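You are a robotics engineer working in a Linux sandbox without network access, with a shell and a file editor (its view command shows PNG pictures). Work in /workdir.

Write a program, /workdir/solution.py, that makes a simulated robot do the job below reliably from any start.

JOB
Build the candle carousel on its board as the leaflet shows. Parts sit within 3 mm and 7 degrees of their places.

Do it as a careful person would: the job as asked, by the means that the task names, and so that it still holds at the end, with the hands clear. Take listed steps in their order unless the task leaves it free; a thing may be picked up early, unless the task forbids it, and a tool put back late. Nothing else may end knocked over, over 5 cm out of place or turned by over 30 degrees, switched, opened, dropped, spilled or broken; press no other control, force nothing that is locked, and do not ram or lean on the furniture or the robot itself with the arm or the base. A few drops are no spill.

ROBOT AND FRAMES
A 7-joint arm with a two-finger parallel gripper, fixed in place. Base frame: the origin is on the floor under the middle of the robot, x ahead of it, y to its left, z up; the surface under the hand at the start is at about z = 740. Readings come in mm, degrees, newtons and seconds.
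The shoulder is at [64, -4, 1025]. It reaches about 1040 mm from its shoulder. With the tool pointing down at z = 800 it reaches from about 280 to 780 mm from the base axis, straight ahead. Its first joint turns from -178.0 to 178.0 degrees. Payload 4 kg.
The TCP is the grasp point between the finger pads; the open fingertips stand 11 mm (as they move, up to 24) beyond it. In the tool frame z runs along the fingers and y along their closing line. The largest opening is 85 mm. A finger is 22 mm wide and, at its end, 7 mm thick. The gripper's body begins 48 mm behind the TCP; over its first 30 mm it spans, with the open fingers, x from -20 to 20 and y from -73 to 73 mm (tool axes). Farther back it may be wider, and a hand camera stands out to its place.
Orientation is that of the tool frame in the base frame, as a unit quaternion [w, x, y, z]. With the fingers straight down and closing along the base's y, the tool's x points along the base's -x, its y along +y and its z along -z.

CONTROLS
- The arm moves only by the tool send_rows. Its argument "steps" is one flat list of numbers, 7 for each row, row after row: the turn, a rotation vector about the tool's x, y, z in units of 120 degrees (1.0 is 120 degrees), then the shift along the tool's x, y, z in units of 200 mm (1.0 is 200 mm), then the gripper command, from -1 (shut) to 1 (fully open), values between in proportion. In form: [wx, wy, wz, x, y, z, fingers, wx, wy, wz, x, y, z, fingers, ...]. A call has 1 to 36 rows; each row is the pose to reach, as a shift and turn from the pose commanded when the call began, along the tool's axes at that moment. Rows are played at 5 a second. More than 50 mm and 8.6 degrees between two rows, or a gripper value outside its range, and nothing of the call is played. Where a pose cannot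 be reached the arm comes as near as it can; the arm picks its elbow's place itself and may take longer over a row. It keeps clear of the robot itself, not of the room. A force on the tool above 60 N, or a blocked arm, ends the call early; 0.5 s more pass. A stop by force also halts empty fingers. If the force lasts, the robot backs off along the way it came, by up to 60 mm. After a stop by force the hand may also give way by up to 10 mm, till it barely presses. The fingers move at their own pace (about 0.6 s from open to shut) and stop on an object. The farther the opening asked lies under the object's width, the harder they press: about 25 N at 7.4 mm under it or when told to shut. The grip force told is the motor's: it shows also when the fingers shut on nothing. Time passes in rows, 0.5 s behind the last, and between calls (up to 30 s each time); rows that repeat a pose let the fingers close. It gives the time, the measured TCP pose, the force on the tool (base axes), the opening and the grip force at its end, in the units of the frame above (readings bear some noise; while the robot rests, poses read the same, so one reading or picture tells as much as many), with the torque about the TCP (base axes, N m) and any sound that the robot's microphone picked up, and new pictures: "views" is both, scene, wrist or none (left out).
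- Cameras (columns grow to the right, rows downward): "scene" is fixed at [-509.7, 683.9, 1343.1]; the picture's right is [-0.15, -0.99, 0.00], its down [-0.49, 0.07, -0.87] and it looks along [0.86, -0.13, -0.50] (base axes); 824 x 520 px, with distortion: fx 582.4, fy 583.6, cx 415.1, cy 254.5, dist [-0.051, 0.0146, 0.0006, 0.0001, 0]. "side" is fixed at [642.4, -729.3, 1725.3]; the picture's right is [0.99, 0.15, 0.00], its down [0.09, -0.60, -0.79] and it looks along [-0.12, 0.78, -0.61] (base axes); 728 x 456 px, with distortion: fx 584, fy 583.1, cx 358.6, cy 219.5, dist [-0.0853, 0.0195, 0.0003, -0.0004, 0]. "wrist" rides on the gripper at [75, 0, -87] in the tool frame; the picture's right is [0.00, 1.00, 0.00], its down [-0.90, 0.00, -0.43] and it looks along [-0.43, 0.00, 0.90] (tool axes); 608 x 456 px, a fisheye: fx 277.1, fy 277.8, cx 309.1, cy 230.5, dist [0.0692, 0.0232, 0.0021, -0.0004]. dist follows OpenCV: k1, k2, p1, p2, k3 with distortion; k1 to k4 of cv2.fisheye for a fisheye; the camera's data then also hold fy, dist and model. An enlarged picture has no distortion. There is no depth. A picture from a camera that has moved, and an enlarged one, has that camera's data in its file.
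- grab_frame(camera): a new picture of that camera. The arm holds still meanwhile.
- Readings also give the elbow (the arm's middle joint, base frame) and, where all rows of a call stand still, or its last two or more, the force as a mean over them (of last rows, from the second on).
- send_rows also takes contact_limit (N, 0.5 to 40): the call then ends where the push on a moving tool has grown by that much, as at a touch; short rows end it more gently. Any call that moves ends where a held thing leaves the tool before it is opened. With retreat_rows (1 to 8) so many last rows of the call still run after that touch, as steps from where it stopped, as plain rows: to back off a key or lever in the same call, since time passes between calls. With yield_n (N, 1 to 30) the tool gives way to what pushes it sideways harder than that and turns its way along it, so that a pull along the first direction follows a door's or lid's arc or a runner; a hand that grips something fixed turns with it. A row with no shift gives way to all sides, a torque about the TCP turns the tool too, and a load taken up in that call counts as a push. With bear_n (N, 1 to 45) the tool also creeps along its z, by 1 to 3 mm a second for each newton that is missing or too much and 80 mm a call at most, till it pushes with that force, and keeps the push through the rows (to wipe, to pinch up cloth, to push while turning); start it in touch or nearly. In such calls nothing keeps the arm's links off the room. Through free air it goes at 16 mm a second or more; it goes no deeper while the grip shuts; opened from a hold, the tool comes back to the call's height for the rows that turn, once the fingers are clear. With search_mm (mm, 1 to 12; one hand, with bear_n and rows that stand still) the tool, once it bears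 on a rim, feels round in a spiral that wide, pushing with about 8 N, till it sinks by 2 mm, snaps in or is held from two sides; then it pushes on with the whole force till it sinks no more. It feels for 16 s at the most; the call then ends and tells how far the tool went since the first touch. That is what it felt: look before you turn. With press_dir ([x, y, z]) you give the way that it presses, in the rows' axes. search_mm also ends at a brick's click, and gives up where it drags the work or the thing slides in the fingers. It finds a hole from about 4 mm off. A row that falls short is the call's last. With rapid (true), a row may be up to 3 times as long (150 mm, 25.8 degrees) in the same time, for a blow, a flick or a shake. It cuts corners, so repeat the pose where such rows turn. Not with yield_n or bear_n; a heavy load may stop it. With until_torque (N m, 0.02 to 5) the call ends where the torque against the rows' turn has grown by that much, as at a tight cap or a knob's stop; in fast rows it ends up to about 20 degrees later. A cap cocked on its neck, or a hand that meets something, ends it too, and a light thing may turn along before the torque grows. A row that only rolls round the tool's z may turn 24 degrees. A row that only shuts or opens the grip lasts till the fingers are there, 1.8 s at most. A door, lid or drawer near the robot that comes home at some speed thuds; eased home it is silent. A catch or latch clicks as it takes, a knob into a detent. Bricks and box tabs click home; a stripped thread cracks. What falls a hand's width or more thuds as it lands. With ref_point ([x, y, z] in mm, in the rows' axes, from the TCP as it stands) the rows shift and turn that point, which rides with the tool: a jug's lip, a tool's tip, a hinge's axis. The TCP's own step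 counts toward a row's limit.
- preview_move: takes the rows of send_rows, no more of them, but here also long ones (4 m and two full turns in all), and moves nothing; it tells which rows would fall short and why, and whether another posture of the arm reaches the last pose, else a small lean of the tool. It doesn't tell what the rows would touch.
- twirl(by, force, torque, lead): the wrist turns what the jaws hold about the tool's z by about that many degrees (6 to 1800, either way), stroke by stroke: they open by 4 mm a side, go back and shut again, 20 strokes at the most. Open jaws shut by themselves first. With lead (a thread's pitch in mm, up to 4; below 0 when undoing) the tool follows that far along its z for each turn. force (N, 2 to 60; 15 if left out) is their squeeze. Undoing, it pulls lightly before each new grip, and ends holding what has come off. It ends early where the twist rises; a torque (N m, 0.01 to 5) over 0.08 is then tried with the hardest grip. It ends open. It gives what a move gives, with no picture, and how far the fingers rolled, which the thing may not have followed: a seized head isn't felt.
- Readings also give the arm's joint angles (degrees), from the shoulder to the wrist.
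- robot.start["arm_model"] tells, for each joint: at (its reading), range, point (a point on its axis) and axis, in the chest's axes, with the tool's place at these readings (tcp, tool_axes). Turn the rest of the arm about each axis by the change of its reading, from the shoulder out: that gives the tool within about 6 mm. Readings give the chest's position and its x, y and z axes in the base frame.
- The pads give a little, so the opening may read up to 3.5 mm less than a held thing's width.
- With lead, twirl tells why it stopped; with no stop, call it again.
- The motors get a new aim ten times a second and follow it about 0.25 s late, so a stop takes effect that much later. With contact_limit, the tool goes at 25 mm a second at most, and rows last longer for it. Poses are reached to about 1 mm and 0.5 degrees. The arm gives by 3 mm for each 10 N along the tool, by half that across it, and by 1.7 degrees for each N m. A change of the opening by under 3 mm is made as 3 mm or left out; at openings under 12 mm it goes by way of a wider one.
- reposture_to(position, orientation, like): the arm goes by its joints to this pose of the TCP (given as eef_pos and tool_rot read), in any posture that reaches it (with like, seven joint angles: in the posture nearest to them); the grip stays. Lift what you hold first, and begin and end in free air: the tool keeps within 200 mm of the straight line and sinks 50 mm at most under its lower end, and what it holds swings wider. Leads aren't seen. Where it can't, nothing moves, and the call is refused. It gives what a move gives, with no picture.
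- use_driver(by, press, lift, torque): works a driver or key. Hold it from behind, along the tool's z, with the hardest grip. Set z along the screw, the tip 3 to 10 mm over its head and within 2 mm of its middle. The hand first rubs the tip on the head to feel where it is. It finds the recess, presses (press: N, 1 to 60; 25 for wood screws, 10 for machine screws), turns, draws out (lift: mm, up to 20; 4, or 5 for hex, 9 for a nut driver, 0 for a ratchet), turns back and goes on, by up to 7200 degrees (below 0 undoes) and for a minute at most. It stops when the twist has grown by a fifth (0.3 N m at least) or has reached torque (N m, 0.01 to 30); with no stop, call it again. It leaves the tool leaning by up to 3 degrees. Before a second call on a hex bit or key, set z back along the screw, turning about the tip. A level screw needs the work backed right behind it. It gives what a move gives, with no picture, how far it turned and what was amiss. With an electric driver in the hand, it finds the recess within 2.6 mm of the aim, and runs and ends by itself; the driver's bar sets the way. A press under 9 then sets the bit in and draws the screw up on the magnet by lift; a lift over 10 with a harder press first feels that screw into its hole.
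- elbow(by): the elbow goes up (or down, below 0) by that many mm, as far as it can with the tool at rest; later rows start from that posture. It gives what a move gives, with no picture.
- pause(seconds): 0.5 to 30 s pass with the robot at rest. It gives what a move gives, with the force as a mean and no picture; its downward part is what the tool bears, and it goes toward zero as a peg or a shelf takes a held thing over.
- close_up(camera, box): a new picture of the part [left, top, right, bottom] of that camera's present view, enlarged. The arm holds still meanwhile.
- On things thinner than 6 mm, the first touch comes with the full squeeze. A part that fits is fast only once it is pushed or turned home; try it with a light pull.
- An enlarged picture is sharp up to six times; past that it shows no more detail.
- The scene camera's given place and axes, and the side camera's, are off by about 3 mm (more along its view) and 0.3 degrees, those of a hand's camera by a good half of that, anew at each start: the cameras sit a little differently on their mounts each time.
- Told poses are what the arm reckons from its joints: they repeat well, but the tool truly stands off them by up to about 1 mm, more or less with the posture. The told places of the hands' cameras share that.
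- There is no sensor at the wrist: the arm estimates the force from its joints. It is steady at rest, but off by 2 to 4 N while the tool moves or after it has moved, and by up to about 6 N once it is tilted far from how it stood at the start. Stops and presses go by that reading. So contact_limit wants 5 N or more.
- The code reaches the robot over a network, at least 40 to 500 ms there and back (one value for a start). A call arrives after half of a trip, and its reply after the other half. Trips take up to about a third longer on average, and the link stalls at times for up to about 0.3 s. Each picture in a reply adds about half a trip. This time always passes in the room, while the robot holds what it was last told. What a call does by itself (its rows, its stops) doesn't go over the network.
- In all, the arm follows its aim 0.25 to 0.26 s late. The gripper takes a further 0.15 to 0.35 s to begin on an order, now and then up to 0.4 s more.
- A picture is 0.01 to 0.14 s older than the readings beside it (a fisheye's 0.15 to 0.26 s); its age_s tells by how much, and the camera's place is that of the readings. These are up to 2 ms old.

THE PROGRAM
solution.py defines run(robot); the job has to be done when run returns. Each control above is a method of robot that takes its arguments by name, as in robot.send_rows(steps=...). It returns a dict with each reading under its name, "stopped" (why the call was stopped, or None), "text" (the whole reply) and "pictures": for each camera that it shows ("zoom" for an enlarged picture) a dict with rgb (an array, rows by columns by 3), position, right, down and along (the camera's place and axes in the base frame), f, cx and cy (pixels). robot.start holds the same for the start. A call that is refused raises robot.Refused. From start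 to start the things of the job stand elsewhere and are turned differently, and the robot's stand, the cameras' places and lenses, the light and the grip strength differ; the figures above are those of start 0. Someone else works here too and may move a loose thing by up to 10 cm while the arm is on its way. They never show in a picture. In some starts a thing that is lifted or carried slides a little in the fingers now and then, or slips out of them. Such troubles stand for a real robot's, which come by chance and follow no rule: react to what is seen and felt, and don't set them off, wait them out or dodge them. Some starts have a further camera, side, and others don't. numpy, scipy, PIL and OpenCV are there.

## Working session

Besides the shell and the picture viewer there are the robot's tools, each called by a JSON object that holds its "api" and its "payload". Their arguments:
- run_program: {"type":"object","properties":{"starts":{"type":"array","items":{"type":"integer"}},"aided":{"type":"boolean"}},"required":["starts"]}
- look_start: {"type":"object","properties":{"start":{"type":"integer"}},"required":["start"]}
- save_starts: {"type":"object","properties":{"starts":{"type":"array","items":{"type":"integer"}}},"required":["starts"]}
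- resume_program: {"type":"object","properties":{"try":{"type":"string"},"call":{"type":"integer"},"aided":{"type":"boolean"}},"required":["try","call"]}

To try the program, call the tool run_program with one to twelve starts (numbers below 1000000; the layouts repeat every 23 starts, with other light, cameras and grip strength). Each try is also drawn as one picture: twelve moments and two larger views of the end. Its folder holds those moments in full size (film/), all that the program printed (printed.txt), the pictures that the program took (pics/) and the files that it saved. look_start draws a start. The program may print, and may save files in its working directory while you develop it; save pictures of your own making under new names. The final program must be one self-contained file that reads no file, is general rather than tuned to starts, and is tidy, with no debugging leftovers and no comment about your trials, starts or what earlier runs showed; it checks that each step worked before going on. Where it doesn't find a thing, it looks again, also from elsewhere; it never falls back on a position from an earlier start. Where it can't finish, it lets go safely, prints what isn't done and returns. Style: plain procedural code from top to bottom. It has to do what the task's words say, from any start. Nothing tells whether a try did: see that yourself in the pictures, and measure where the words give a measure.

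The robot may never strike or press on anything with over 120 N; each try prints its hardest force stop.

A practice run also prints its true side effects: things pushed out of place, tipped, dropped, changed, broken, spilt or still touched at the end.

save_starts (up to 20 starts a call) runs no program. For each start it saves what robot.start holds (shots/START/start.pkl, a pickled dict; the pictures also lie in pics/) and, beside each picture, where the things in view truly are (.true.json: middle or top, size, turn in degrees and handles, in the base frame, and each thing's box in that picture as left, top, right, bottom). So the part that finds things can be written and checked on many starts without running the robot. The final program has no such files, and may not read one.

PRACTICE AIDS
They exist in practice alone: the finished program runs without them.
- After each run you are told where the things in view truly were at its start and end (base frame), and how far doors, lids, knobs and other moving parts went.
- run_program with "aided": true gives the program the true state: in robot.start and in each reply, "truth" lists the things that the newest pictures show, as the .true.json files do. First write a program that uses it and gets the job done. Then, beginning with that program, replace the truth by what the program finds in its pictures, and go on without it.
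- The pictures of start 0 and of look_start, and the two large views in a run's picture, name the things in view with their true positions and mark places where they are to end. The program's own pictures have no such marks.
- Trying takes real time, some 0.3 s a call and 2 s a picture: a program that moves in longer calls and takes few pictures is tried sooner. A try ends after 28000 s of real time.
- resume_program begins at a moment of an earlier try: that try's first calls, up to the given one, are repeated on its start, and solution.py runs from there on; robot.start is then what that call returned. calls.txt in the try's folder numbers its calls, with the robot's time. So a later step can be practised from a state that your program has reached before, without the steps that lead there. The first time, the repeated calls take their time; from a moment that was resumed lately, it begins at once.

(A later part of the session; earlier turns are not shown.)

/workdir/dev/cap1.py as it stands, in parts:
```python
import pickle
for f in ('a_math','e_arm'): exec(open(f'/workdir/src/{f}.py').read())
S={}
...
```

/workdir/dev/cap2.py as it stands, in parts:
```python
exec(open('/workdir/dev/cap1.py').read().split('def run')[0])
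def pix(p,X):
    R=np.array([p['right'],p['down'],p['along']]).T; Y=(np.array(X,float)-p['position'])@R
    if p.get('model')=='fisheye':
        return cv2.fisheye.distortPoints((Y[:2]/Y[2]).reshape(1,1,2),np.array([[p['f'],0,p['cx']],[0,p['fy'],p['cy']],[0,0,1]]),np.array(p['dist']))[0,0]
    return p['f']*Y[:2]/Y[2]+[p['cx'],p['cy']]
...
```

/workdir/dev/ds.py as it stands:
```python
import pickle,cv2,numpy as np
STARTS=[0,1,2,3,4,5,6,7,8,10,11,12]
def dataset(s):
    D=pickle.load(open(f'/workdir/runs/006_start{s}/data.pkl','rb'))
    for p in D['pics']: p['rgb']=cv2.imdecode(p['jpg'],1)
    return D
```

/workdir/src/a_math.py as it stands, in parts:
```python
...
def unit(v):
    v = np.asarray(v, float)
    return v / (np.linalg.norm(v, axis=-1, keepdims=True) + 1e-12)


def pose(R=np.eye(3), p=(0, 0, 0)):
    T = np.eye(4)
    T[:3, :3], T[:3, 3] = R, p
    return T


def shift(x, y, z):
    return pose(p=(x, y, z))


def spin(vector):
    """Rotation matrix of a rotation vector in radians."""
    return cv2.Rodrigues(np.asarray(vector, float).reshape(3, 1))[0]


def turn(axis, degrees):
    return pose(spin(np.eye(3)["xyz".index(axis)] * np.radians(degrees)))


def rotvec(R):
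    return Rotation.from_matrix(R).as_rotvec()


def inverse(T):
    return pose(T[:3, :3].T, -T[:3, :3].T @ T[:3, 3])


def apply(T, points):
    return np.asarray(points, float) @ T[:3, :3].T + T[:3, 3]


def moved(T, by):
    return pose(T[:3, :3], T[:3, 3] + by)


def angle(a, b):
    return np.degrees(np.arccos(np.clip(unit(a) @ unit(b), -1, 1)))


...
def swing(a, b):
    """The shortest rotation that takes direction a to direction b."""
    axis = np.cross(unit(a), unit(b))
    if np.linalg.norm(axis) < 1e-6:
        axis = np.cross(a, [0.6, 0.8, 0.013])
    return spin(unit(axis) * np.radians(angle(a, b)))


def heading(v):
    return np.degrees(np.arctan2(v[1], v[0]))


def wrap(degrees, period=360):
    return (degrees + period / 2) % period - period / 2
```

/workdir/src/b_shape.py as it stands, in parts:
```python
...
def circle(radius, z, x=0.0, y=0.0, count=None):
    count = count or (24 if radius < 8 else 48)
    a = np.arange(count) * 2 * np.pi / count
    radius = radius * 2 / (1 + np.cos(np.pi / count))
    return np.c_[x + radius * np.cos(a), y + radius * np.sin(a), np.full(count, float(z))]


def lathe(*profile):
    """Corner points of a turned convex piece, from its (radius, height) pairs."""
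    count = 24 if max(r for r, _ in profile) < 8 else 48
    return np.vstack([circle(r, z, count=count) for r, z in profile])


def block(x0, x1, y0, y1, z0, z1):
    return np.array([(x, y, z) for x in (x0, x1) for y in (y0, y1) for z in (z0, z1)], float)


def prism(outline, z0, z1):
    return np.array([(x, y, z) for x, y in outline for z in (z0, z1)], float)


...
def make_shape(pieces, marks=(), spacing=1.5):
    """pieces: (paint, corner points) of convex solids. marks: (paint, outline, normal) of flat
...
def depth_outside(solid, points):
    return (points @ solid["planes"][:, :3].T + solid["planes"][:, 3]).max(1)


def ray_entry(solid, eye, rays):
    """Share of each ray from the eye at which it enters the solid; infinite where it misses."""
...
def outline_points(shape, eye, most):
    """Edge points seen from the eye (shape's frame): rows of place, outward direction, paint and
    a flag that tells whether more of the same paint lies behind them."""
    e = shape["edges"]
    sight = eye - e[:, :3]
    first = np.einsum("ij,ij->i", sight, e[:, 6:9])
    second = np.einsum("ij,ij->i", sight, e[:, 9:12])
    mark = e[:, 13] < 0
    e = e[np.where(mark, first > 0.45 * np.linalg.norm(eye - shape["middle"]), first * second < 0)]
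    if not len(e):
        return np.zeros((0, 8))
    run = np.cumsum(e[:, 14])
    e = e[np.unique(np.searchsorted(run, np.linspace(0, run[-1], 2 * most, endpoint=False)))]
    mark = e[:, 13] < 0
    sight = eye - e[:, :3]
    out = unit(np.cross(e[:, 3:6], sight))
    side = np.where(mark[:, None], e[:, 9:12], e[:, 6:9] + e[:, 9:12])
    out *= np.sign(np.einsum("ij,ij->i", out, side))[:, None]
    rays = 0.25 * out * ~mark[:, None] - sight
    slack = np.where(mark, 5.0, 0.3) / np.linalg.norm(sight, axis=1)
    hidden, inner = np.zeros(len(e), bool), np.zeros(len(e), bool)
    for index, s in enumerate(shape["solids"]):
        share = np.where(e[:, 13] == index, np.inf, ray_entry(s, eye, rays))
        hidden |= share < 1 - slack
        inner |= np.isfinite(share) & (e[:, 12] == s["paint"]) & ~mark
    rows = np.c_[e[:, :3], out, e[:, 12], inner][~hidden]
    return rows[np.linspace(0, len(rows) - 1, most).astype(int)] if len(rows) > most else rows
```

```bash
cd /workdir && cat > src/c_parts.py <<'E'


# ---------------------------------------------------------------- the kit and the hand

RED, GREEN, WOOD, BROWN, TEAL, BLUE, METAL, WHITE, HOLE = range(9)
PAINTS = np.array([  # hue from, to, fading over; least saturation; least chroma
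    [-6, 7, 4, 0.45, 0.08], [100, 162, 12, 0.30, 0.05], [31, 53, 5, 0.15, 0.22], [10, 26, 6, 0.18, 0.06],
    [170, 197, 8, 0.18, 0.08], [203, 222, 6, 0.12, 0.05]] + 3 * [[0, 0, 1, 1, 1]], np.float32)
BOARD = (380.0, 164.0)
BOARD_TOP, TABLE_TOP = -18.0, -30.0
RACKS = [(150, 320, 101, 131, 4), (150, 320, 19, 45, -6), (278, 328, -97, -47, -2), (-372, -105, 24, 46, -2),
         (95, 104, -13, 13, -8), (-104, -95, -13, 13, -8), (-13, 13, 95, 104, -8), (-13, 13, -104, -95, -8)]
X_AXIS, Y_AXIS = np.eye(3)[:2]
S = {}


def hole(radius, z, x=0.0, y=0.0, side=1):
    return HOLE, circle(radius, z, x, y), side * UP


def tip_reach(width):
    """How far the fingertips stand beyond the TCP at this opening."""
    return np.sqrt(57.15 ** 2 - (width / 2 - 4.9) ** 2) - 32.5


def hand_boxes(width):
    """Boxes (x, y, z ranges) round the half of the hand on the tool's +y; the camera comes last."""
    h, t = width / 2, tip_reach(width)
    return np.array([
        (-11, 11, h, h + 7, t - 38, t), (-7.5, 7.5, h, h + 13.5, t - 38, t - 5),
        (-15, 15, h, h + 17, t - 58, t - 37), (-15, 15, h + 10, h + 32, t - 62, t - 43),
        (-20, 20, h, 52 + 0.27 * width, -50, t - 50), (-20, 20, 0, 62 + 0.15 * width, -100, -48),
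        (-39, 39, 0, 43, -170, -98), (-48, 48, 0, 48, -350, -170), (-55, -29, 0, 18, -121, -82),
        (35, 79, 0, 46, -168, -134), (38, 98, 0, 18, -125, -82)], float)


def resting_turns(kind):
    """Rotations in which the part lies steady on a flat top, the upright one first."""
    corners = kind["shape"]["corners"] - kind["weight"]
    found = [UP]
    for up in -np.unique(ConvexHull(corners).equations[:, :3].round(3), axis=0):
        R = swing(UP, up)
        near = np.vstack([unit(up), circle(0.09, 1, count=8) @ R.T])
        heights = -(unit(near) @ corners.T).min(1)
        if heights[0] > heights.min() + 0.15:
            continue
        if kind["round"]:
            up = np.array([np.hypot(up[0], up[1]), 0, up[2]])
        if all(angle(up, twin[:3, :3] @ other) > 12 for other in found for twin in kind["twins"]):
            found.append(unit(up))
    return [pose(swing(up, UP)) for up in found]


def describe(name, paint, pieces, marks=(), twins=1, weight=(0, 0, 0), **more):
    """twins: in how many turns about its z the part looks the same; 0 for any."""
    kind = dict(name=name, paint=paint, shape=make_shape(pieces, marks), round=twins not in (1, 2), count=twins,
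                twins=[turn("z", 360 * k / max(twins, 1)) for k in range(max(twins, 1))],
                weight=np.array(weight, float), outlines={}, **more)
    if name == "beam":
        kind["twins"] += [T @ shift(0, 0, 11) @ turn("x", 180) for T in kind["twins"]]
    kind["rests"] = resting_turns(kind) if "holds" in more else [np.eye(4)]
    S["kinds"][name] = kind


def describe_kit():
    """Shapes of the parts. holds: (point, closing axis, width) of the places to grip them by.
    sink: how deep a part goes into its seat. The base's origin is the middle of its top."""
    S["kinds"] = {}
    corner = 94.8 / np.cos(np.pi / 8)
    octagon = [(corner * np.cos(a), corner * np.sin(a)) for a in np.radians(22.5 + 45 * np.arange(8))]
    describe("base", BROWN, [(BROWN, prism(octagon, -18, 0))],
             [hole(8.35, -1), hole(5.2, -1, 66), hole(5.2, -1, -66)]
             + [(METAL, circle(19.6, -1, x, y), UP) for x in (-50, 50) for y in (-50, 50)], 2)
    describe("racks", TEAL, [(TEAL, block(*r[:4], BOARD_TOP, r[4])) for r in RACKS])
    describe("tealight", RED, [(METAL, lathe((18.85, 0), (18.85, 17.3))), (RED, lathe((18.3, 17.2), (18.3, 17.6)))],
             twins=0, weight=(0, 0, 9), holds=[((0, 0, 9), Y_AXIS, 37.7)], sink=6)
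    describe("turntable", WHITE, [(WOOD, lathe((7, 0), (8, 1), (8, 14.6))), (WHITE, lathe((45.7, 14.6), (45.7, 25))),
                                  (WHITE, lathe((10, 25), (10, 47)))],
             [hole(3.2, 24.1, *(turn("z", a)[:2, 0] * 30.8)) for a in (0, 120, 240)]
             + [hole(3.1, 45.2), (WHITE, circle(45.7, 25), UP)],
             3, (0, 0, 20), holds=[((0, 0, 37), Y_AXIS, 20)], sink=13)
    describe("tree", GREEN, [(WOOD, lathe((2.2, 0), (3, 0.8), (3, 8))), (WOOD, lathe((7, 8), (7, 16))),
                             (GREEN, lathe((13.35, 16), (13.35, 21.2), (7.5, 33.7))),
                             (GREEN, lathe((11.3, 33.7), (11.3, 39.3), (5.2, 51.4))),
                             (GREEN, lathe((8.8, 51.4), (8.8, 58.1), (0.7, 74)))],
             twins=0, weight=(0, 0, 34), holds=[((0, 0, 36.5), Y_AXIS, 22.6), ((0, 0, 18.6), Y_AXIS, 26.7)], sink=8)
    describe("post", RED, [(WOOD, lathe((4.2, 0), (5, 1), (5, 13))), (RED, lathe((8.9, 13), (8.9, 21.5), (7.2, 25))),
                           (RED, lathe((7.2, 25), (7.9, 30), (7.9, 111), (7.2, 116))),
                           (RED, lathe((7.2, 116), (8.9, 119.5), (8.9, 128))),
                           (WOOD, lathe((4, 128), (4, 140.8), (3.2, 142)))],
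             twins=0, weight=(0, 0, 70), holds=[((0, 0, 123.7), Y_AXIS, 17.8), ((0, 0, 92), Y_AXIS, 15.8)], sink=13)
    outline = [(a * x, b * y) for a in (1, -1) for b in (1, -1) for x, y in ((81.7, 6), (75.7, 12))]
    describe("beam", BROWN, [(BROWN, prism(outline, 0, 11))],
             [hole(r, 5.5 + side * z, x, side=side) for side in (1, -1)
              for r, z, x in ((4.5, 4, 66), (4.5, 4, -66), (3.35, 4.5, 0))],
             2, (0, 0, 5.5), holds=[((x, 0, 5.5), Y_AXIS, 24) for x in (0, -20, 20, -40, 40)]
             + [((0, 0, 5.5), UP, 11)], sink=14)
    describe("spindle", WOOD, [(WOOD, lathe((1.25, 0), (2.75, 3), (2.75, 120))),
                               (WOOD, lathe((5, 120), (7.5, 124), (7.5, 138))),
                               (WOOD, lathe((7.5, 138), (19, 144), (19, 148))),
                               (WOOD, lathe((4, 148), (4, 172.5), (3.1, 174)))],
             twins=0, weight=(0, 0, 95), holds=[((0, 0, 162), Y_AXIS, 8), ((0, 0, 100), Y_AXIS, 5.5)], sink=114)
    slot = np.array([(16, -2.55, 14.2), (26, -2.55, 14.2), (26, 2.55, 14.2), (16, 2.55, 14.2)])
    describe("hub", RED, [(RED, lathe((29.7, 0), (29.7, 16))), (RED, lathe((9, 16), (9, 35.5), (3.2, 39))),
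                          (RED, lathe((3.2, 39), (5.7, 45), (0.8, 52)))],
             [(HOLE, apply(turn("z", a), slot), UP) for a in range(0, 360, 60)],
             6, (0, 0, 10), holds=[((0, 0, 26.5), Y_AXIS, 18), ((0, 0, 8), Y_AXIS, 59.4)], sink=26)
    half = [(22, 5.55), (89.5, 19.8), (93, 19.3), (96.7, 16.4), (100.5, 8.1), (102.2, 0)]
    blade = apply(shift(0, 0, 5.9) @ turn("x", 30), prism(half + [(x, -y) for x, y in half[:-1]], -0.9, 0.9))
    peg = np.vstack([block(-4.5, 4.5, -2.3, 2.3, -13, 0), block(-3.8, 3.8, -1.6, 1.6, -14, -13)])
    describe("vane", WOOD, [(WOOD, block(-5, 28, -4.9, 4.9, 0, 12)), (WOOD, peg), (WOOD, blade)],
             weight=(38, 0, 5), holds=[((8, 0, 6), Y_AXIS, 9.8), ((19, 0, 6), UP, 12)], sink=14)
E
cat > src/d_vision.py <<'E'


# ---------------------------------------------------------------- pictures

def make_view(picture, tool, opening):
    R = Rotation.from_matrix(np.array([picture["right"], picture["down"], picture["along"]]).T).as_matrix()
    rgb = np.ascontiguousarray(picture["rgb"])
    view = dict(told=pose(R, picture["position"]), tool=tool, opening=opening, levels=[rgb], maps={},
                f=np.array([picture["f"], picture.get("fy") or picture["f"]], float),
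                centre=np.array([picture["cx"], picture["cy"]], float), size=np.array(rgb.shape[1::-1]),
                bend=picture["dist"] if picture.get("model") == "fisheye" else None)
    for _ in range(3):
        view["levels"].append(cv2.pyrDown(view["levels"][-1]))
    return view


def camera(view):
    return view["told"] @ S["mount"]


def project(view, points):
    Y = apply(inverse(camera(view)), points)
    if view["bend"] is None:
        return Y[..., :2] / np.maximum(Y[..., 2:], 1.0) * view["f"] + view["centre"]
    r = np.hypot(Y[..., 0], Y[..., 1]) + 1e-9
    a = np.minimum(np.arctan2(r, Y[..., 2]), 1.5)
    k1, k2, k3, k4 = view["bend"]
    b = a * a
    return Y[..., :2] * (a * (1 + b * (k1 + b * (k2 + b * (k3 + b * k4)))) / r)[..., None] * view["f"] + view["centre"]


def sight_lines(view, pixels):
    p = (np.asarray(pixels, float) - view["centre"]) / view["f"]
    if view["bend"] is None:
        return unit(np.c_[p, np.ones(len(p))]) @ camera(view)[:3, :3].T
    grid = np.linspace(0, 1.5, 300)
    r = np.linalg.norm(p, axis=1)
    a = np.interp(r, grid * np.polyval([*view["bend"][::-1], 1], grid * grid), grid)
    return np.c_[unit(p) * np.sin(a)[:, None], np.cos(a)] @ camera(view)[:3, :3].T


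def on_level(view, pixels, z):
    eye, rays = camera(view)[:3, 3], sight_lines(view, pixels)
    return eye + rays * ((z - eye[2]) / np.minimum(rays[:, 2], -0.05))[:, None]


def in_frame(view, pixels, margin=4):
    inside = ((pixels > margin) & (pixels < view["size"] - 1 - margin)).all(-1)
    if view["bend"] is not None:
        inside &= np.linalg.norm(pixels - view["centre"], axis=-1) < 315
    return inside


def behind_hand(view, points):
    if view["tool"] is None:
        return np.zeros(len(points), bool)
    boxes = hand_boxes(view["opening"])[:6] + [-1, 1, 0, 1, -1, 1]
    boxes = np.vstack([boxes, boxes * [1, 1, -1, -1, 1, 1]])
    back = inverse(view["tool"])
    eye = apply(back, camera(view)[:3, 3])
    rays = (apply(back, points) - eye)[:, None] + 1e-9
    a, b = (boxes[:, ::2] - eye) / rays, (boxes[:, 1::2] - eye) / rays
    enter, leave = np.minimum(a, b).max(2), np.maximum(a, b).min(2)
    return ((enter < leave) & (enter > 0) & (enter < 1)).any(1)


def behind_things(view, points, things):
    hidden = np.zeros(len(points), bool)
    for thing in things:
        shape, back = thing["kind"]["shape"], inverse(thing["T"])
        eye = apply(back, camera(view)[:3, 3])
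        rays = apply(back, points) - eye
        near = np.linalg.norm(np.cross(unit(rays), shape["middle"] - eye), axis=1) < shape["radius"]
        for solid in shape["solids"] if near.any() else []:
            hidden[near] |= ray_entry(solid, eye, rays[near]) < 1 - 2.0 / np.linalg.norm(rays[near], axis=1)
    return hidden


def in_sight(view, points, things=()):
    return in_frame(view, project(view, points)) & ~behind_hand(view, points) & ~behind_things(view, points, things)


def likeness(rgb, paint):
    """From 0 to 1, how well colours (rows x columns x 3) pass for a paint, or for one paint a row."""
    hsv = cv2.cvtColor(rgb.astype(np.float32) / S["grey"], cv2.COLOR_RGB2HSV)
    hue, saturation, value = wrap(hsv[..., 0] - 120) + 120, hsv[..., 1], hsv[..., 2]
    paint = np.reshape(paint, (-1, 1))
    low, high, fade, least, chroma = np.moveaxis(PAINTS[paint], -1, 0)
    like = (np.clip(np.minimum(hue - low, high - hue) / fade + 1, 0, 1)
            * np.clip((saturation / least - 0.6) / 0.4, 0, 1) * np.clip((saturation * value / chroma - 0.6) / 0.4, 0, 1))
    like = np.where(paint == METAL, np.clip((0.35 - saturation) / 0.15, 0, 1), like)
    return np.where(paint == WHITE, np.clip((value * (1 - 1.5 * saturation) - 0.75) / 0.65, 0, 1), like)


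def paint_map(view, paint):
    if paint not in view["maps"]:
        like = likeness(cv2.GaussianBlur(view["levels"][0], (0, 0), 0.7), paint)
        view["maps"][paint] = cv2.GaussianBlur((255 * like).astype(np.uint8), (0, 0), 1.0)
    return view["maps"][paint]


def read_map(view, paint, pixels):
    p = np.clip(np.rint(pixels).astype(int), 0, view["size"] - 1)
    return paint_map(view, paint)[p[..., 1], p[..., 0]] / np.float32(255)


# ---------------------------------------------------------------- fitting a shape to pictures

def seen_outline(kind, T, view, things, most):
    rows = outline_points(kind["shape"], apply(inverse(T), camera(view)[:3, 3]), most)
    return rows[in_sight(view, apply(T, rows[:, :3]), things)] if len(rows) else rows


def find_edges(view, T, rows, reach):
    """Looks for the edge that belongs to each outline point, up to reach (mm) either side of it.
    Gives the points, their outward directions, the edges' offsets in mm, a trust and mm per pixel."""
    X, N = apply(T, rows[:, :3]), rows[:, 3:6] @ T[:3, :3].T
    u = project(view, X)
    n = project(view, X + 0.02 * N) - u
    size = 0.02 / np.linalg.norm(n, axis=1)
    n = unit(n)
    span = max(reach / np.median(size), 2.5)
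    level = int(np.clip(np.log2(span / 5), 0, 3))
    count = int(min(np.ceil(2 * span / 2 ** level), 40))
    t = 0.5 * np.arange(-count - 6, count + 7)
    rgb = np.zeros((len(u), len(t), 3), np.float32)
    for aside in (-1.2, 0, 1.2):
        P = ((u / 2 ** level + aside * n[:, ::-1] * [1, -1])[:, None] + n[:, None] * t[:, None]).astype(np.float32)
        rgb += cv2.remap(view["levels"][level], P[..., 0], P[..., 1], cv2.INTER_LINEAR, borderMode=cv2.BORDER_REPLICATE)
    rgb /= 3
    paint, inner = rows[:, 6].astype(int)[:, None], rows[:, 7:8]
    step = (rgb[:, 8:-4] - rgb[:, 4:-8]) / np.sqrt(rgb[:, 6:-6].mean(2, keepdims=True) + 40)
    rise = step.mean(2)
    strength = np.sqrt(rise ** 2 + 3 * step.var(2))
    like = ndimage.uniform_filter1d(likeness(rgb, paint), 3, axis=1)
    inside, outside = like[:, 1:-11], like[:, 11:-1]
    fitting = (0.1 + 0.9 * inside) * (1 - 0.75 * outside * (1 - inner))
    fitting = np.where(paint == WHITE, np.where(inside > outside + 0.03, 1.0, 0.35), fitting)
    fitting = np.where(paint == METAL, 0.3, fitting)
    fitting = np.where(paint == HOLE, np.where(rise > 0, 0.8, 0.1), fitting)
    peak = (strength >= np.roll(strength, 1, 1)) & (strength >= np.roll(strength, -1, 1))
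    peak[:, [0, -1]] = False
    t = t[6:-6]
    worth = peak * fitting * strength / (strength + 1.0)
    k = (worth * np.exp(-0.7 * (t / t[-1]) ** 2)).argmax(1).clip(1, len(t) - 2)
    i = np.arange(len(u))
    a, b, c = strength[i, k - 1], strength[i, k], strength[i, k + 1]
    offset = (t[k] + 0.5 * np.clip(0.5 * (a - c) / (a - 2 * b + c - 1e-9), -1, 1)) * 2 ** level * size
    return X, N, offset, worth[i, k] * in_frame(view, u), size


def solve_step(J, offsets, trust, scale, stiffness, pull):
    """Robust least squares: J x = offsets, with x drawn toward pull."""
    x = np.zeros(J.shape[1])
    for soft in (2.0, 1.4, 1.0, 1.0, 1.0):
        weight = trust / (1 + ((offsets - J @ x) / (soft * scale)) ** 2) ** 2
        x = np.linalg.solve(J.T @ (J * weight[:, None]) + np.diag(stiffness), J.T @ (weight * offsets) + stiffness * pull)
    return x


def nudged(T, pivot, x):
    return shift(*(pivot + x[:3])) @ pose(spin(np.radians(x[3:6]))) @ shift(*-pivot) @ T


def fit(kind, T, views, things=(), reach=5.0, give=(6, 6, 6, 10, 10, 10), play=0.4, most=160):
    """Moves a pose until the part's outline lies on the edges in the views. give: how far the
    pose is free to move (mm, degrees); play: how far each view's own place may be off.
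    Gives the pose and the share of the outline that was found."""
    first, middle = T, kind["shape"]["middle"]
    stiffness = 1 / np.r_[give, np.full(3 * len(views), play)] ** 2
    drift, share = np.zeros((len(views), 3)), 0.0
    finest = min(np.linalg.norm(camera(v)[:3, 3] - apply(T, middle)) / v["f"][0] for v in views)
    last = min(reach, max(3 * finest, 0.6))
    for turn_number, r in enumerate(np.geomspace(reach, last, 6).tolist() + [last]):
        if turn_number % 2 == 0:
            outlines = [seen_outline(kind, T, v, things, most) for v in views]
        if sum(map(len, outlines)) < 12:
            return T, 0.0
        pivot, terms = apply(T, middle), []
        for k, (view, rows) in enumerate(zip(views, outlines)):
            if len(rows):
                X, N, offset, trust, size = find_edges(view, moved(T, drift[k]), rows, r)
                J = np.zeros((len(X), len(stiffness)))
                J[:, :3], J[:, 3:6], J[:, 6 + 3 * k:9 + 3 * k] = N, np.radians(np.cross(X - pivot, N)), N
                terms.append((J, offset, trust, size, rows[:, 6] == kind["paint"], rows[:, 7]))
        J, offset, trust, size, main, inner = map(np.concatenate, zip(*terms))
        scale = np.maximum(0.35 * r, np.hypot(size, 0.15))
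        pull = np.r_[apply(first, middle) - pivot, np.degrees(rotvec(first[:3, :3] @ T[:3, :3].T)), -drift.ravel()]
        x = solve_step(J, offset, trust * (1 - 0.5 * inner) / scale ** 2, scale, stiffness, pull)
        T, drift = nudged(T, pivot, x), drift + x[6:].reshape(-1, 3)
        found = (np.abs(offset - J @ x) < np.hypot(1.2 * size, 0.25)) * np.clip(trust / 0.3, 0, 1)
        main &= inner == 0
        share = found[main].sum() / (main.sum() + 4)
    return T, share


def filled(kind, T, views, things=()):
    """The share of the part's own paint that shows where it should."""
    skin = kind["shape"]["skin"]
    skin = skin[skin[:, 6] == kind["paint"]]
    skin = skin[::len(skin) // 150 + 1]
    X, total, area = apply(T, skin[:, :3]), 0.0, 1e-6
    for view in views:
        facing = np.einsum("ij,ij->i", skin[:, 3:6] @ T[:3, :3].T, unit(camera(view)[:3, 3] - X))
        facing = facing * (facing > 0.3) * in_sight(view, X, things)
        pixels = np.clip(project(view, X).round().astype(int), 0, view["size"] - 1)
        total += facing @ np.minimum(1.4 * likeness(view["levels"][0][pixels[None, :, 1], pixels[None, :, 0]], kind["paint"])[0], 1)
        area += facing.sum()
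    return total / area


def turned_to_marks(kind, T, views, things=()):
    """The turn about its own axis at which a part's holes lie on the darkest spots."""
    edges = kind["shape"]["edges"]
    rims = edges[(edges[:, 12] == HOLE) & (edges[:, 6:9] @ T[2, :3] > 0.5)]
    if not len(rims):
        return T
    inside, outside = rims[:, :3] - 1.5 * rims[:, 9:12], rims[:, :3] + 2.5 * rims[:, 9:12]
    turns = [T @ turn("z", a) for a in np.arange(0, 360 / kind["count"], 3 if kind["round"] else 45)]
    scores = np.zeros(len(turns))
    for view in views:
        light = np.log(view["levels"][0].max(2) + 20.0)
        points = np.array([[apply(A, ring) for ring in (inside, outside)] for A in turns])
        seen = in_sight(view, points[:, 0].reshape(-1, 3), things).reshape(len(turns), -1)
        p = np.clip(project(view, points).round().astype(int), 0, view["size"] - 1)
        values = light[p[..., 1], p[..., 0]]
        scores += (np.clip(values[:, 1] - values[:, 0], -0.6, 0.6) * seen).sum(1)
    return turns[scores.argmax()]


# ---------------------------------------------------------------- searching pictures for parts

def template(kind, eye):
    """Outline points in the part's own paint and their outward directions, roughly as seen from eye."""
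    key = tuple(np.rint(unit(eye - kind["shape"]["middle"]) * 4).astype(int))
    if key not in kind["outlines"]:
        rows = outline_points(kind["shape"], kind["shape"]["middle"] + 280 * unit(np.add(key, 0.01)), 120)
        rows = rows[(rows[:, 6] == kind["paint"]) & (rows[:, 7] == 0)]
        if len(rows) < 12:
            rows = np.c_[np.tile(kind["shape"]["middle"], (12, 1)), np.zeros((12, 5))]
        kind["outlines"][key] = rows[np.linspace(0, len(rows), 48, endpoint=False).astype(int), :6]
    return kind["outlines"][key]


def either_side(view, kind, poses, rows):
    """Pixels just inside and just outside the outline, for many poses at once."""
    X = rows[..., :3] @ poses[:, :3, :3].transpose(0, 2, 1) + poses[:, None, :3, 3]
    u = project(view, X)
    n = unit(project(view, X + rows[..., 3:6] @ poses[:, :3, :3].transpose(0, 2, 1)) - u)
    return u - 2.2 * n, u + 3.0 * n


def contrast(kind, inside, outside):
    gain = 5 if kind["paint"] == WHITE else 1.5
    return np.clip(gain * (inside - outside), -0.3, 1) * np.minimum(2 * inside, 1) * 0.75 + 0.25 * inside


def search_turns(kind):
    """Ways in which a loose part may lie, about its anchor, with that anchor's height over its support."""
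    shape = kind["shape"]
    skin = shape["skin"][shape["skin"][:, 6] == kind["paint"], :3]
    anchor = np.array([60, 0, 6]) if kind["name"] == "vane" else skin.mean(0)
    turns, heights = [], []
    for rest in kind["rests"]:
        span = np.linalg.norm(apply(rest, shape["corners"] - anchor)[:, :2], axis=1).max()
        if kind["round"] and abs(rest[2, 2]) > 0.99:
            leans = [(0, 0)] + [(a, yaw) for a in (18, 36) for yaw in range(0, 360, 40) if shape["radius"] < 55]
            ways = [turn("z", yaw) @ turn("y", a) @ rest for a, yaw in leans]
        else:
            whole = {"base": 45, "beam": 180}.get(kind["name"], 360)
            ways = [turn("z", yaw) @ rest for yaw in np.arange(0, whole, min(230 / span, 20))]
        turns += [T @ shift(*-anchor) for T in ways]
        heights += [-apply(rest, shape["corners"] - anchor)[:, 2].min()] * len(ways)
    return np.array(turns), np.array(heights)


def sightings(kind, view, allowed, level):
    """Rough poses, each with a score, of what looks like the part in one view.
    allowed tells which points of the plane z = level are to be searched."""
    if "turns" not in kind:
        kind["turns"] = search_turns(kind)
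    turns, heights = kind["turns"]
    like, eye = paint_map(view, kind["paint"]), camera(view)[:3, 3]
    flat = np.pad(like, 400).ravel()
    pixels = np.argwhere(like[::3, ::3] > 130)[:, ::-1] * 3
    points = on_level(view, pixels, level + 10)
    pixels = pixels[allowed(points) & in_sight(view, points)] if len(pixels) else pixels
    tiles = pixels // 36 @ [1, 100]
    found = []
    for tile in np.unique(tiles):
        seeds = pixels[tiles == tile]
        if len(seeds) < 3:
            continue
        middle = seeds.mean(0, keepdims=True)
        poses = turns.copy()
        poses[:, :3, 3] += on_level(view, middle, level + heights)
        eyes = np.einsum("kji,kj->ki", poses[:, :3, :3], eye - poses[:, :3, 3])
        rows = np.array([template(kind, e) for e in eyes])
        inside, outside = (np.rint(np.clip(p - middle, -399, 399)).astype(np.int32) @ np.int32([1, like.shape[1] + 800])
                           for p in either_side(view, kind, poses, rows))
        at = ((seeds + 400) @ [1, like.shape[1] + 800]).astype(np.int32)
        rough = flat[at[:, None, None] + inside[:, ::4]].sum(2, np.int16)
        rough -= flat[at[:, None, None] + outside[:, ::4]].sum(2, np.int16) // 2
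        i, k = np.unravel_index(np.argsort(-rough, axis=None)[:500], rough.shape)
        scores = contrast(kind, flat[at[i, None] + inside[k]] / 255, flat[at[i, None] + outside[k]] / 255).mean(1)
        for best in np.argsort(-scores)[:40:4]:
            if scores[best] > 0.4:
                place = on_level(view, seeds[i[best], None], level + heights[k[best]])[0]
                found.append((scores[best], moved(turns[k[best]], place), view))
    return found


def settle(kind, T, views, things, along):
    """Random search near a rough pose for the best contrast in all views; along is the line of
    sight on which it was found."""
    chance = np.random.default_rng(1)
    middle, best = kind["shape"]["middle"], 0.0
    for spread in (1.0, 0.6, 0.35):
        poses = np.repeat(T[None], 200, 0)
        pivot = apply(T, middle)
        R = Rotation.from_rotvec(chance.normal(size=(200, 3)) * spread * [0.16, 0.16, 0.05]).as_matrix()
        by = (chance.normal(size=(200, 3)) * 1.5 + chance.normal(size=(200, 1)) * 10 * along) * spread
        R[:20] = np.eye(3)
        by[:20] = np.linspace(-27, 30, 20)[:, None] * along * spread
        poses[:, :3, :3] = R @ T[:3, :3]
        poses[:, :3, 3] = pivot + by - poses[:, :3, :3] @ middle
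        total, count = np.zeros(200), 8
        for view in views:
            rows = template(kind, apply(inverse(T), camera(view)[:3, 3]))
            rows = rows[in_sight(view, apply(T, rows[:, :3]), things)]
            inside, outside = (read_map(view, kind["paint"], p) for p in either_side(view, kind, poses, rows))
            total, count = total + contrast(kind, inside, outside).sum(1), count + len(rows)
        T, best = poses[total.argmax()], total.max() / count
    return T, best


def gap(kind, A, B):
    """How far the part's body lies apart in two poses, whichever way round a round part is."""
    shape = kind["shape"]
    if kind["round"]:
        ends = shape["middle"] + np.outer([-1, 1], UP) * shape["radius"] * 0.8
        return np.linalg.norm(apply(A, ends) - apply(B, ends), axis=1).max()
    corners = shape["corners"][::4]
    return min(np.linalg.norm(apply(A, corners) - apply(B @ twin, corners), axis=1).max() for twin in kind["twins"])


def overlap(kind, T, thing):
    """The share of a part's skin that lies in or on another thing."""
    shape = thing["kind"]["shape"]
    skin = kind["shape"]["skin"]
    points = apply(inverse(thing["T"]) @ T, skin[::len(skin) // 100 + 1, :3])
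    if np.linalg.norm(points - shape["middle"], axis=1).min() > shape["radius"]:
        return 0.0
    return np.mean(np.min([depth_outside(s, points) for s in shape["solids"]], axis=0) < 2.0)


def best_views(views, point, count=3):
    near = [v for v in views if in_sight(v, point[None])[0] and unit(camera(v)[:3, 3] - point)[2] > 0.55]
    return sorted(near, key=lambda v: np.linalg.norm(camera(v)[:3, 3] - point))[:count]


def judged(kind, T, views, things, reach=5.0):
    """A part fitted from a rough pose, with its score."""
    T, share = fit(kind, T, views, things, reach, most=90)
    if kind["count"] > 2 and share > 0.3:
        T = turned_to_marks(kind, T, views, things)
    return dict(kind=kind, T=T, score=share * min(filled(kind, T, views, things) / 0.8, 1), seat=None)


def detect(kind, views, things, allowed, level, guesses=()):
    """All that passes for the part in the views and is none of the known things, best first."""
    rough = []
    for view in views:
        def its_own(points, view=view):
            distances = [np.linalg.norm(points - camera(v)[:3, 3], axis=1) + 999 * ~in_sight(v, points) for v in views]
            mine = np.linalg.norm(points - camera(view)[:3, 3], axis=1)
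            unknown = ~behind_things(view, points - 30 * unit(camera(view)[:3, 3] - points),
                                     [t for t in things if t["kind"]["paint"] == kind["paint"] and t["seat"] is None])
            return allowed(points) & unknown & (mine < 1.08 * np.min(distances, axis=0))
        rough += sightings(kind, view, its_own, level)
    rough = [(2.0, T, None) for T in guesses] + sorted(rough, key=lambda r: -r[0])
    tried, found = [], []
    for score, T, view in rough:
        middle = apply(T, kind["shape"]["middle"])
        near = best_views(views, middle)
        crowd = [t for t in found if np.linalg.norm(apply(t["T"], kind["shape"]["middle"]) - middle) < 25]
        if (not near or len(tried) > 70 + len(guesses) or len(crowd) > 3 or any(t["score"] > 0.85 for t in crowd)
                or any(gap(kind, T, other) < 9 for other in tried)):
            continue
        tried.append(T)
        if view is not None:
            T, score = settle(kind, T, near, things, unit(camera(view)[:3, 3] - middle))
        if score > 0.42:
            found.append(judged(kind, T, near, things))
        log("   try", kind["name"], middle.round(), round(score, 2), round(found[-1]["score"], 2) if score > 0.42 else "")  # DBG
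    kept = []
    for thing in sorted(found, key=lambda t: -t["score"]):
        if thing["score"] > 0.4 and all(overlap(kind, thing["T"], other) < 0.3 for other in kept + list(things)):
            kept.append(thing)
    return kept
E
cat > dev/lib.py <<'E'
import sys,time,pickle
sys.path.insert(0,'/workdir/dev')
VERB=[0]
def log(*a):
    if VERB[0]: print(*a)
for f in ('a_math','b_shape','c_parts','d_vision'): exec(compile(open(f'/workdir/src/{f}.py').read(),f,'exec'))
from ds import *
S['mount']=np.eye(4); S['grey']=np.float32([180,180,180])
def draw(view,things,scale=1):
    im=cv2.resize(view['levels'][0][:,:,::-1],None,fx=scale,fy=scale,interpolation=cv2.INTER_CUBIC).copy()
    for t in things:
        rows=seen_outline(t['kind'],t['T'],view,[o for o in things if o is not t],300)
        for u in project(view,apply(t['T'],rows[:,:3])): cv2.circle(im,tuple((((u+.5)*scale-.5)*16).astype(int).tolist()),8,(255,0,255) if t.get('score',1)>.6 else (0,255,255),-1,cv2.LINE_AA,4)
        u=project(view,apply(t['T'],t['kind']['shape']['middle']))*scale
        if 'score' in t and abs(u).max()<3000: cv2.putText(im,f"{t['kind']['name'][:4]} {t['score']:.2f}",(int(u[0]),int(u[1])),0,.4,(0,0,0),1,cv2.LINE_AA)
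    return im
def sheet(ims,path,cols=3,f=1):
    ims=list(ims); h=max(i.shape[0] for i in ims); w=max(i.shape[1] for i in ims)
    ims=[np.pad(i,((0,h-i.shape[0]),(0,w-i.shape[1]),(0,0))) for i in ims]
    while len(ims)%cols: ims.append(ims[0]*0)
    cv2.imwrite(path,cv2.resize(np.vstack([np.hstack(ims[i:i+cols]) for i in range(0,len(ims),cols)]),None,fx=f,fy=f,interpolation=cv2.INTER_AREA))
E
cat > /tmp/q.py <<'E'
exec(open('/workdir/dev/lib.py').read())
t=time.time(); describe_kit(); print(time.time()-t)
for k in S['kinds'].values(): print(k['name'],len(k['shape']['cloud']),len(k['shape']['edges']),[r[2,:3].round(2).tolist() for r in k['rests']], len(search_turns(k)[0]))
K=S['kinds']; ims=[]
for s in STARTS:
    D=dataset(s); t=time.time()
    p=[p for p in D['pics'] if p['tag']=='start' and p['cam']=='wrist'][0]; v=make_view(p,p['tool'],p['opening'])
    r=detect(K['base'],[v],[],lambda X:np.ones(len(X),bool),752)
    print(s,p['tool'][:3,3],[(round(x['score'],2),(x['T'][:3,3]-D['B'][:3,3]).round(1),heading(x['T'][:3,0]).round(1)) for x in r],round(time.time()-t,1))
    ims.append(draw(v,r))
sheet(ims,'v/a.png',4,.7)
E
python /tmp/q.py
```

```text
1.6215205192565918
base 16344 1648 [[0.0, 0.0, 1.0]] 21
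racks 15789 2748 [[0.0, 0.0, 1.0]] 699
tealight 1233 1008 [[-0.0, -0.0, 1.0], [1.0, 0.0, 0.0], [0.0, 0.0, -1.0]] 79
turntable 4543 2592 [[-0.0, -0.0, 1.0], [1.0, 0.0, 0.0], [0.53, 0.0, -0.85], [0.35, 0.0, 0.94], [0.0, 0.0, -1.0]] 257
tree 1598 2784 [[-0.0, -0.0, 1.0], [0.99, 0.0, -0.11], [0.0, 0.0, -1.0]] 98
post 2288 3288 [[-0.0, -0.0, 1.0], [1.0, 0.0, 0.0], [0.0, 0.0, -1.0]] 114
beam 2780 684 [[-0.0, -0.0, 1.0], [1.0, 0.0, 0.0], [0.0, 1.0, 0.0]] 141
spindle 1882 3648 [[-0.0, -0.0, 1.0], [0.99, 0.0, 0.11], [0.0, 0.0, -1.0]] 185
hub 2597 2340 [[-0.0, -0.0, 1.0], [1.0, 0.0, 0.0], [0.78, 0.0, -0.63], [0.0, 0.0, -1.0]] 151
vane 1477 515 [[-0.0, -0.0, 1.0], [1.0, 0.0, 0.0], [0.14, 0.97, 0.2], [0.13, -0.99, 0.0], [0.13, -0.86, -0.5], [0.09, 0.86, 0.5], [0.05, 0.0, -1.0], [-0.0, 0.77, -0.64], [0.0, 0.52, 0.85], [-0.0, 0.21, -0.98], [0.0, -0.88, 0.48], [-0.07, 0.41, -0.91], [-0.13, -0.64, 0.76], [-0.18, -0.46, 0.87]] 1389
0 [ 324.2  325.4 1015.6] [(np.float64(0.9), array([1.000e+00, 7.000e-01, 7.673e+02]), np.float64(0.2))] 0.1
1 [ 211.6  408.5 1066.3] [(np.float64(0.85), array([ 1.800e+00, -1.000e-01,  7.657e+02]), np.float64(-0.2))] 0.3
2 [ 435.5 -147.6 1048.2] [(np.float64(0.88), array([-1.800e+00,  4.000e-01,  7.693e+02]), np.float64(0.4))] 0.2
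3 [ 328.5 -314.5 1077.1] [(np.float64(0.89), array([ 7.000e-01, -1.000e-01,  7.684e+02]), np.float64(0.1))] 0.1
4 [ 409.5  334.3 1012.5] [(np.float64(0.9), array([-2.400e+00,  1.000e-01,  7.725e+02]), np.float64(45.1))] 0.2
5 [ 471.5 -270.4 1007.5] [(np.float64(0.9), array([3.000e-01, 1.500e+00, 7.719e+02]), np.float64(0.1))] 0.2
6 [ 376.   309.2 1010.2] [(np.float64(0.9), array([  2.6,  -1.7, 765.2]), np.float64(-0.1))] 0.4
7 [ 260.5  379.3 1092.7] [(np.float64(0.88), array([ 1.000e-01, -2.200e+00,  7.669e+02]), np.float64(-0.4))] 0.1
8 [ -28.5  422.6 1078.4] [(np.float64(0.83), array([  2.4,   2.4, 765.9]), np.float64(0.3))] 0.4
10 [ 276.4  367.6 1024.9] [(np.float64(0.86), array([ 1.500e+00, -2.000e-01,  7.692e+02]), np.float64(45.1))] 0.1
11 [ 435.1  148.1 1086.7] [(np.float64(0.9), array([-3.600e+00, -2.000e-01,  7.704e+02]), np.float64(45.5))] 0.1
12 [ 485.   244.7 1050. ] [(np.float64(0.9), array([ 9.00e-01, -7.00e-01,  7.71e+02]), np.float64(45.0))] 0.1
```

```bash
cd /workdir && python - <<'E'
import re
s=open('src/c_parts.py').read()
a=s.index('def resting_turns'); b=s.index('def describe(')
s=s[:a]+'''def resting_turns(kind):
    """Rotations in which the part lies steady on a flat top."""
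    corners = kind["shape"]["corners"] - kind["weight"]
    found = [UP] if kind["name"] == "tree" else []
    for up in -unit(np.unique(ConvexHull(corners).equations[:, :3].round(4), axis=0)):
        near = circle(0.1, 1, count=24) @ swing(UP, up).T
        if kind["round"]:
            up = np.array([np.hypot(up[0], up[1]), 0, up[2]])
            near = np.array([turn("y", a)[:3, :3] @ up for a in (-5, 5)])
        heights = -(unit(np.vstack([up, near])) @ corners.T).min(1)
        if heights.argmin() == 0 and all(angle(up, twin[:3, :3] @ other) > 12 for other in found for twin in kind["twins"]):
            found.append(up)
    return [pose(swing(up, UP)) for up in found]


'''+s[b:]
open('src/c_parts.py','w').write(s)
E
cat > /tmp/q.py <<'E'
exec(open('/workdir/dev/lib.py').read())
describe_kit()
for k in S['kinds'].values(): print(k['name'],[r[2,:3].round(2).tolist() for r in k['rests']], len(search_turns(k)[0]))
ims=[]
for s in (0,1,5,10):
    D=dataset(s)
    for p in D['pics']:
        if p['tag'] in('open','shut'):
            v=make_view(p,p['tool'],p['opening']); im=(255*(p['rgb'][:,:,::-1]/255)**.7).astype(np.uint8).copy(); h=p['opening']/2; t=tip_reach(p['opening'])
            for sg in(1,-1):
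                for u in project(v,apply(p['tool'],[(11,sg*y,z) for y in(h,h+6.5) for z in(t,t-37.5)]+[(-11,sg*h,t),(-11,sg*h,t-37.5)])): cv2.circle(im,(int(u[0]),int(u[1])),2,(0,0,255),-1)
            ims.append(im)
sheet(ims,'v/a.png',4,.75)
E
python /tmp/q.py
```

```text
base [[0.0, 0.0, 1.0]] 21
racks [[0.0, 0.0, 1.0]] 699
tealight [[1.0, 0.0, 0.0], [-0.0, -0.0, 1.0], [0.0, 0.0, -1.0]] 79
turntable [[1.0, 0.0, 0.0], [0.53, 0.0, -0.85], [-0.0, -0.0, 1.0], [0.0, 0.0, -1.0]] 184
tree [[-0.0, -0.0, 1.0], [0.99, 0.0, -0.11]] 79
post [[1.0, 0.0, 0.0], [-0.0, -0.0, 1.0], [0.0, 0.0, -1.0]] 114
beam [[1.0, 0.0, 0.0], [0.0, 1.0, 0.0], [-0.0, -0.0, 1.0]] 141
spindle [[0.99, 0.0, 0.11]] 183
hub [[1.0, 0.0, 0.0], [0.78, 0.0, -0.63], [-0.0, -0.0, 1.0]] 132
vane [[1.0, 0.0, 0.0], [0.14, 0.97, 0.2], [0.13, -0.86, -0.5], [0.1, -0.97, 0.2], [0.0, 0.52, 0.85], [-0.0, 0.21, -0.98], [0.0, -0.88, 0.48], [-0.07, 0.41, -0.91], [-0.13, -0.64, 0.76]] 868
```

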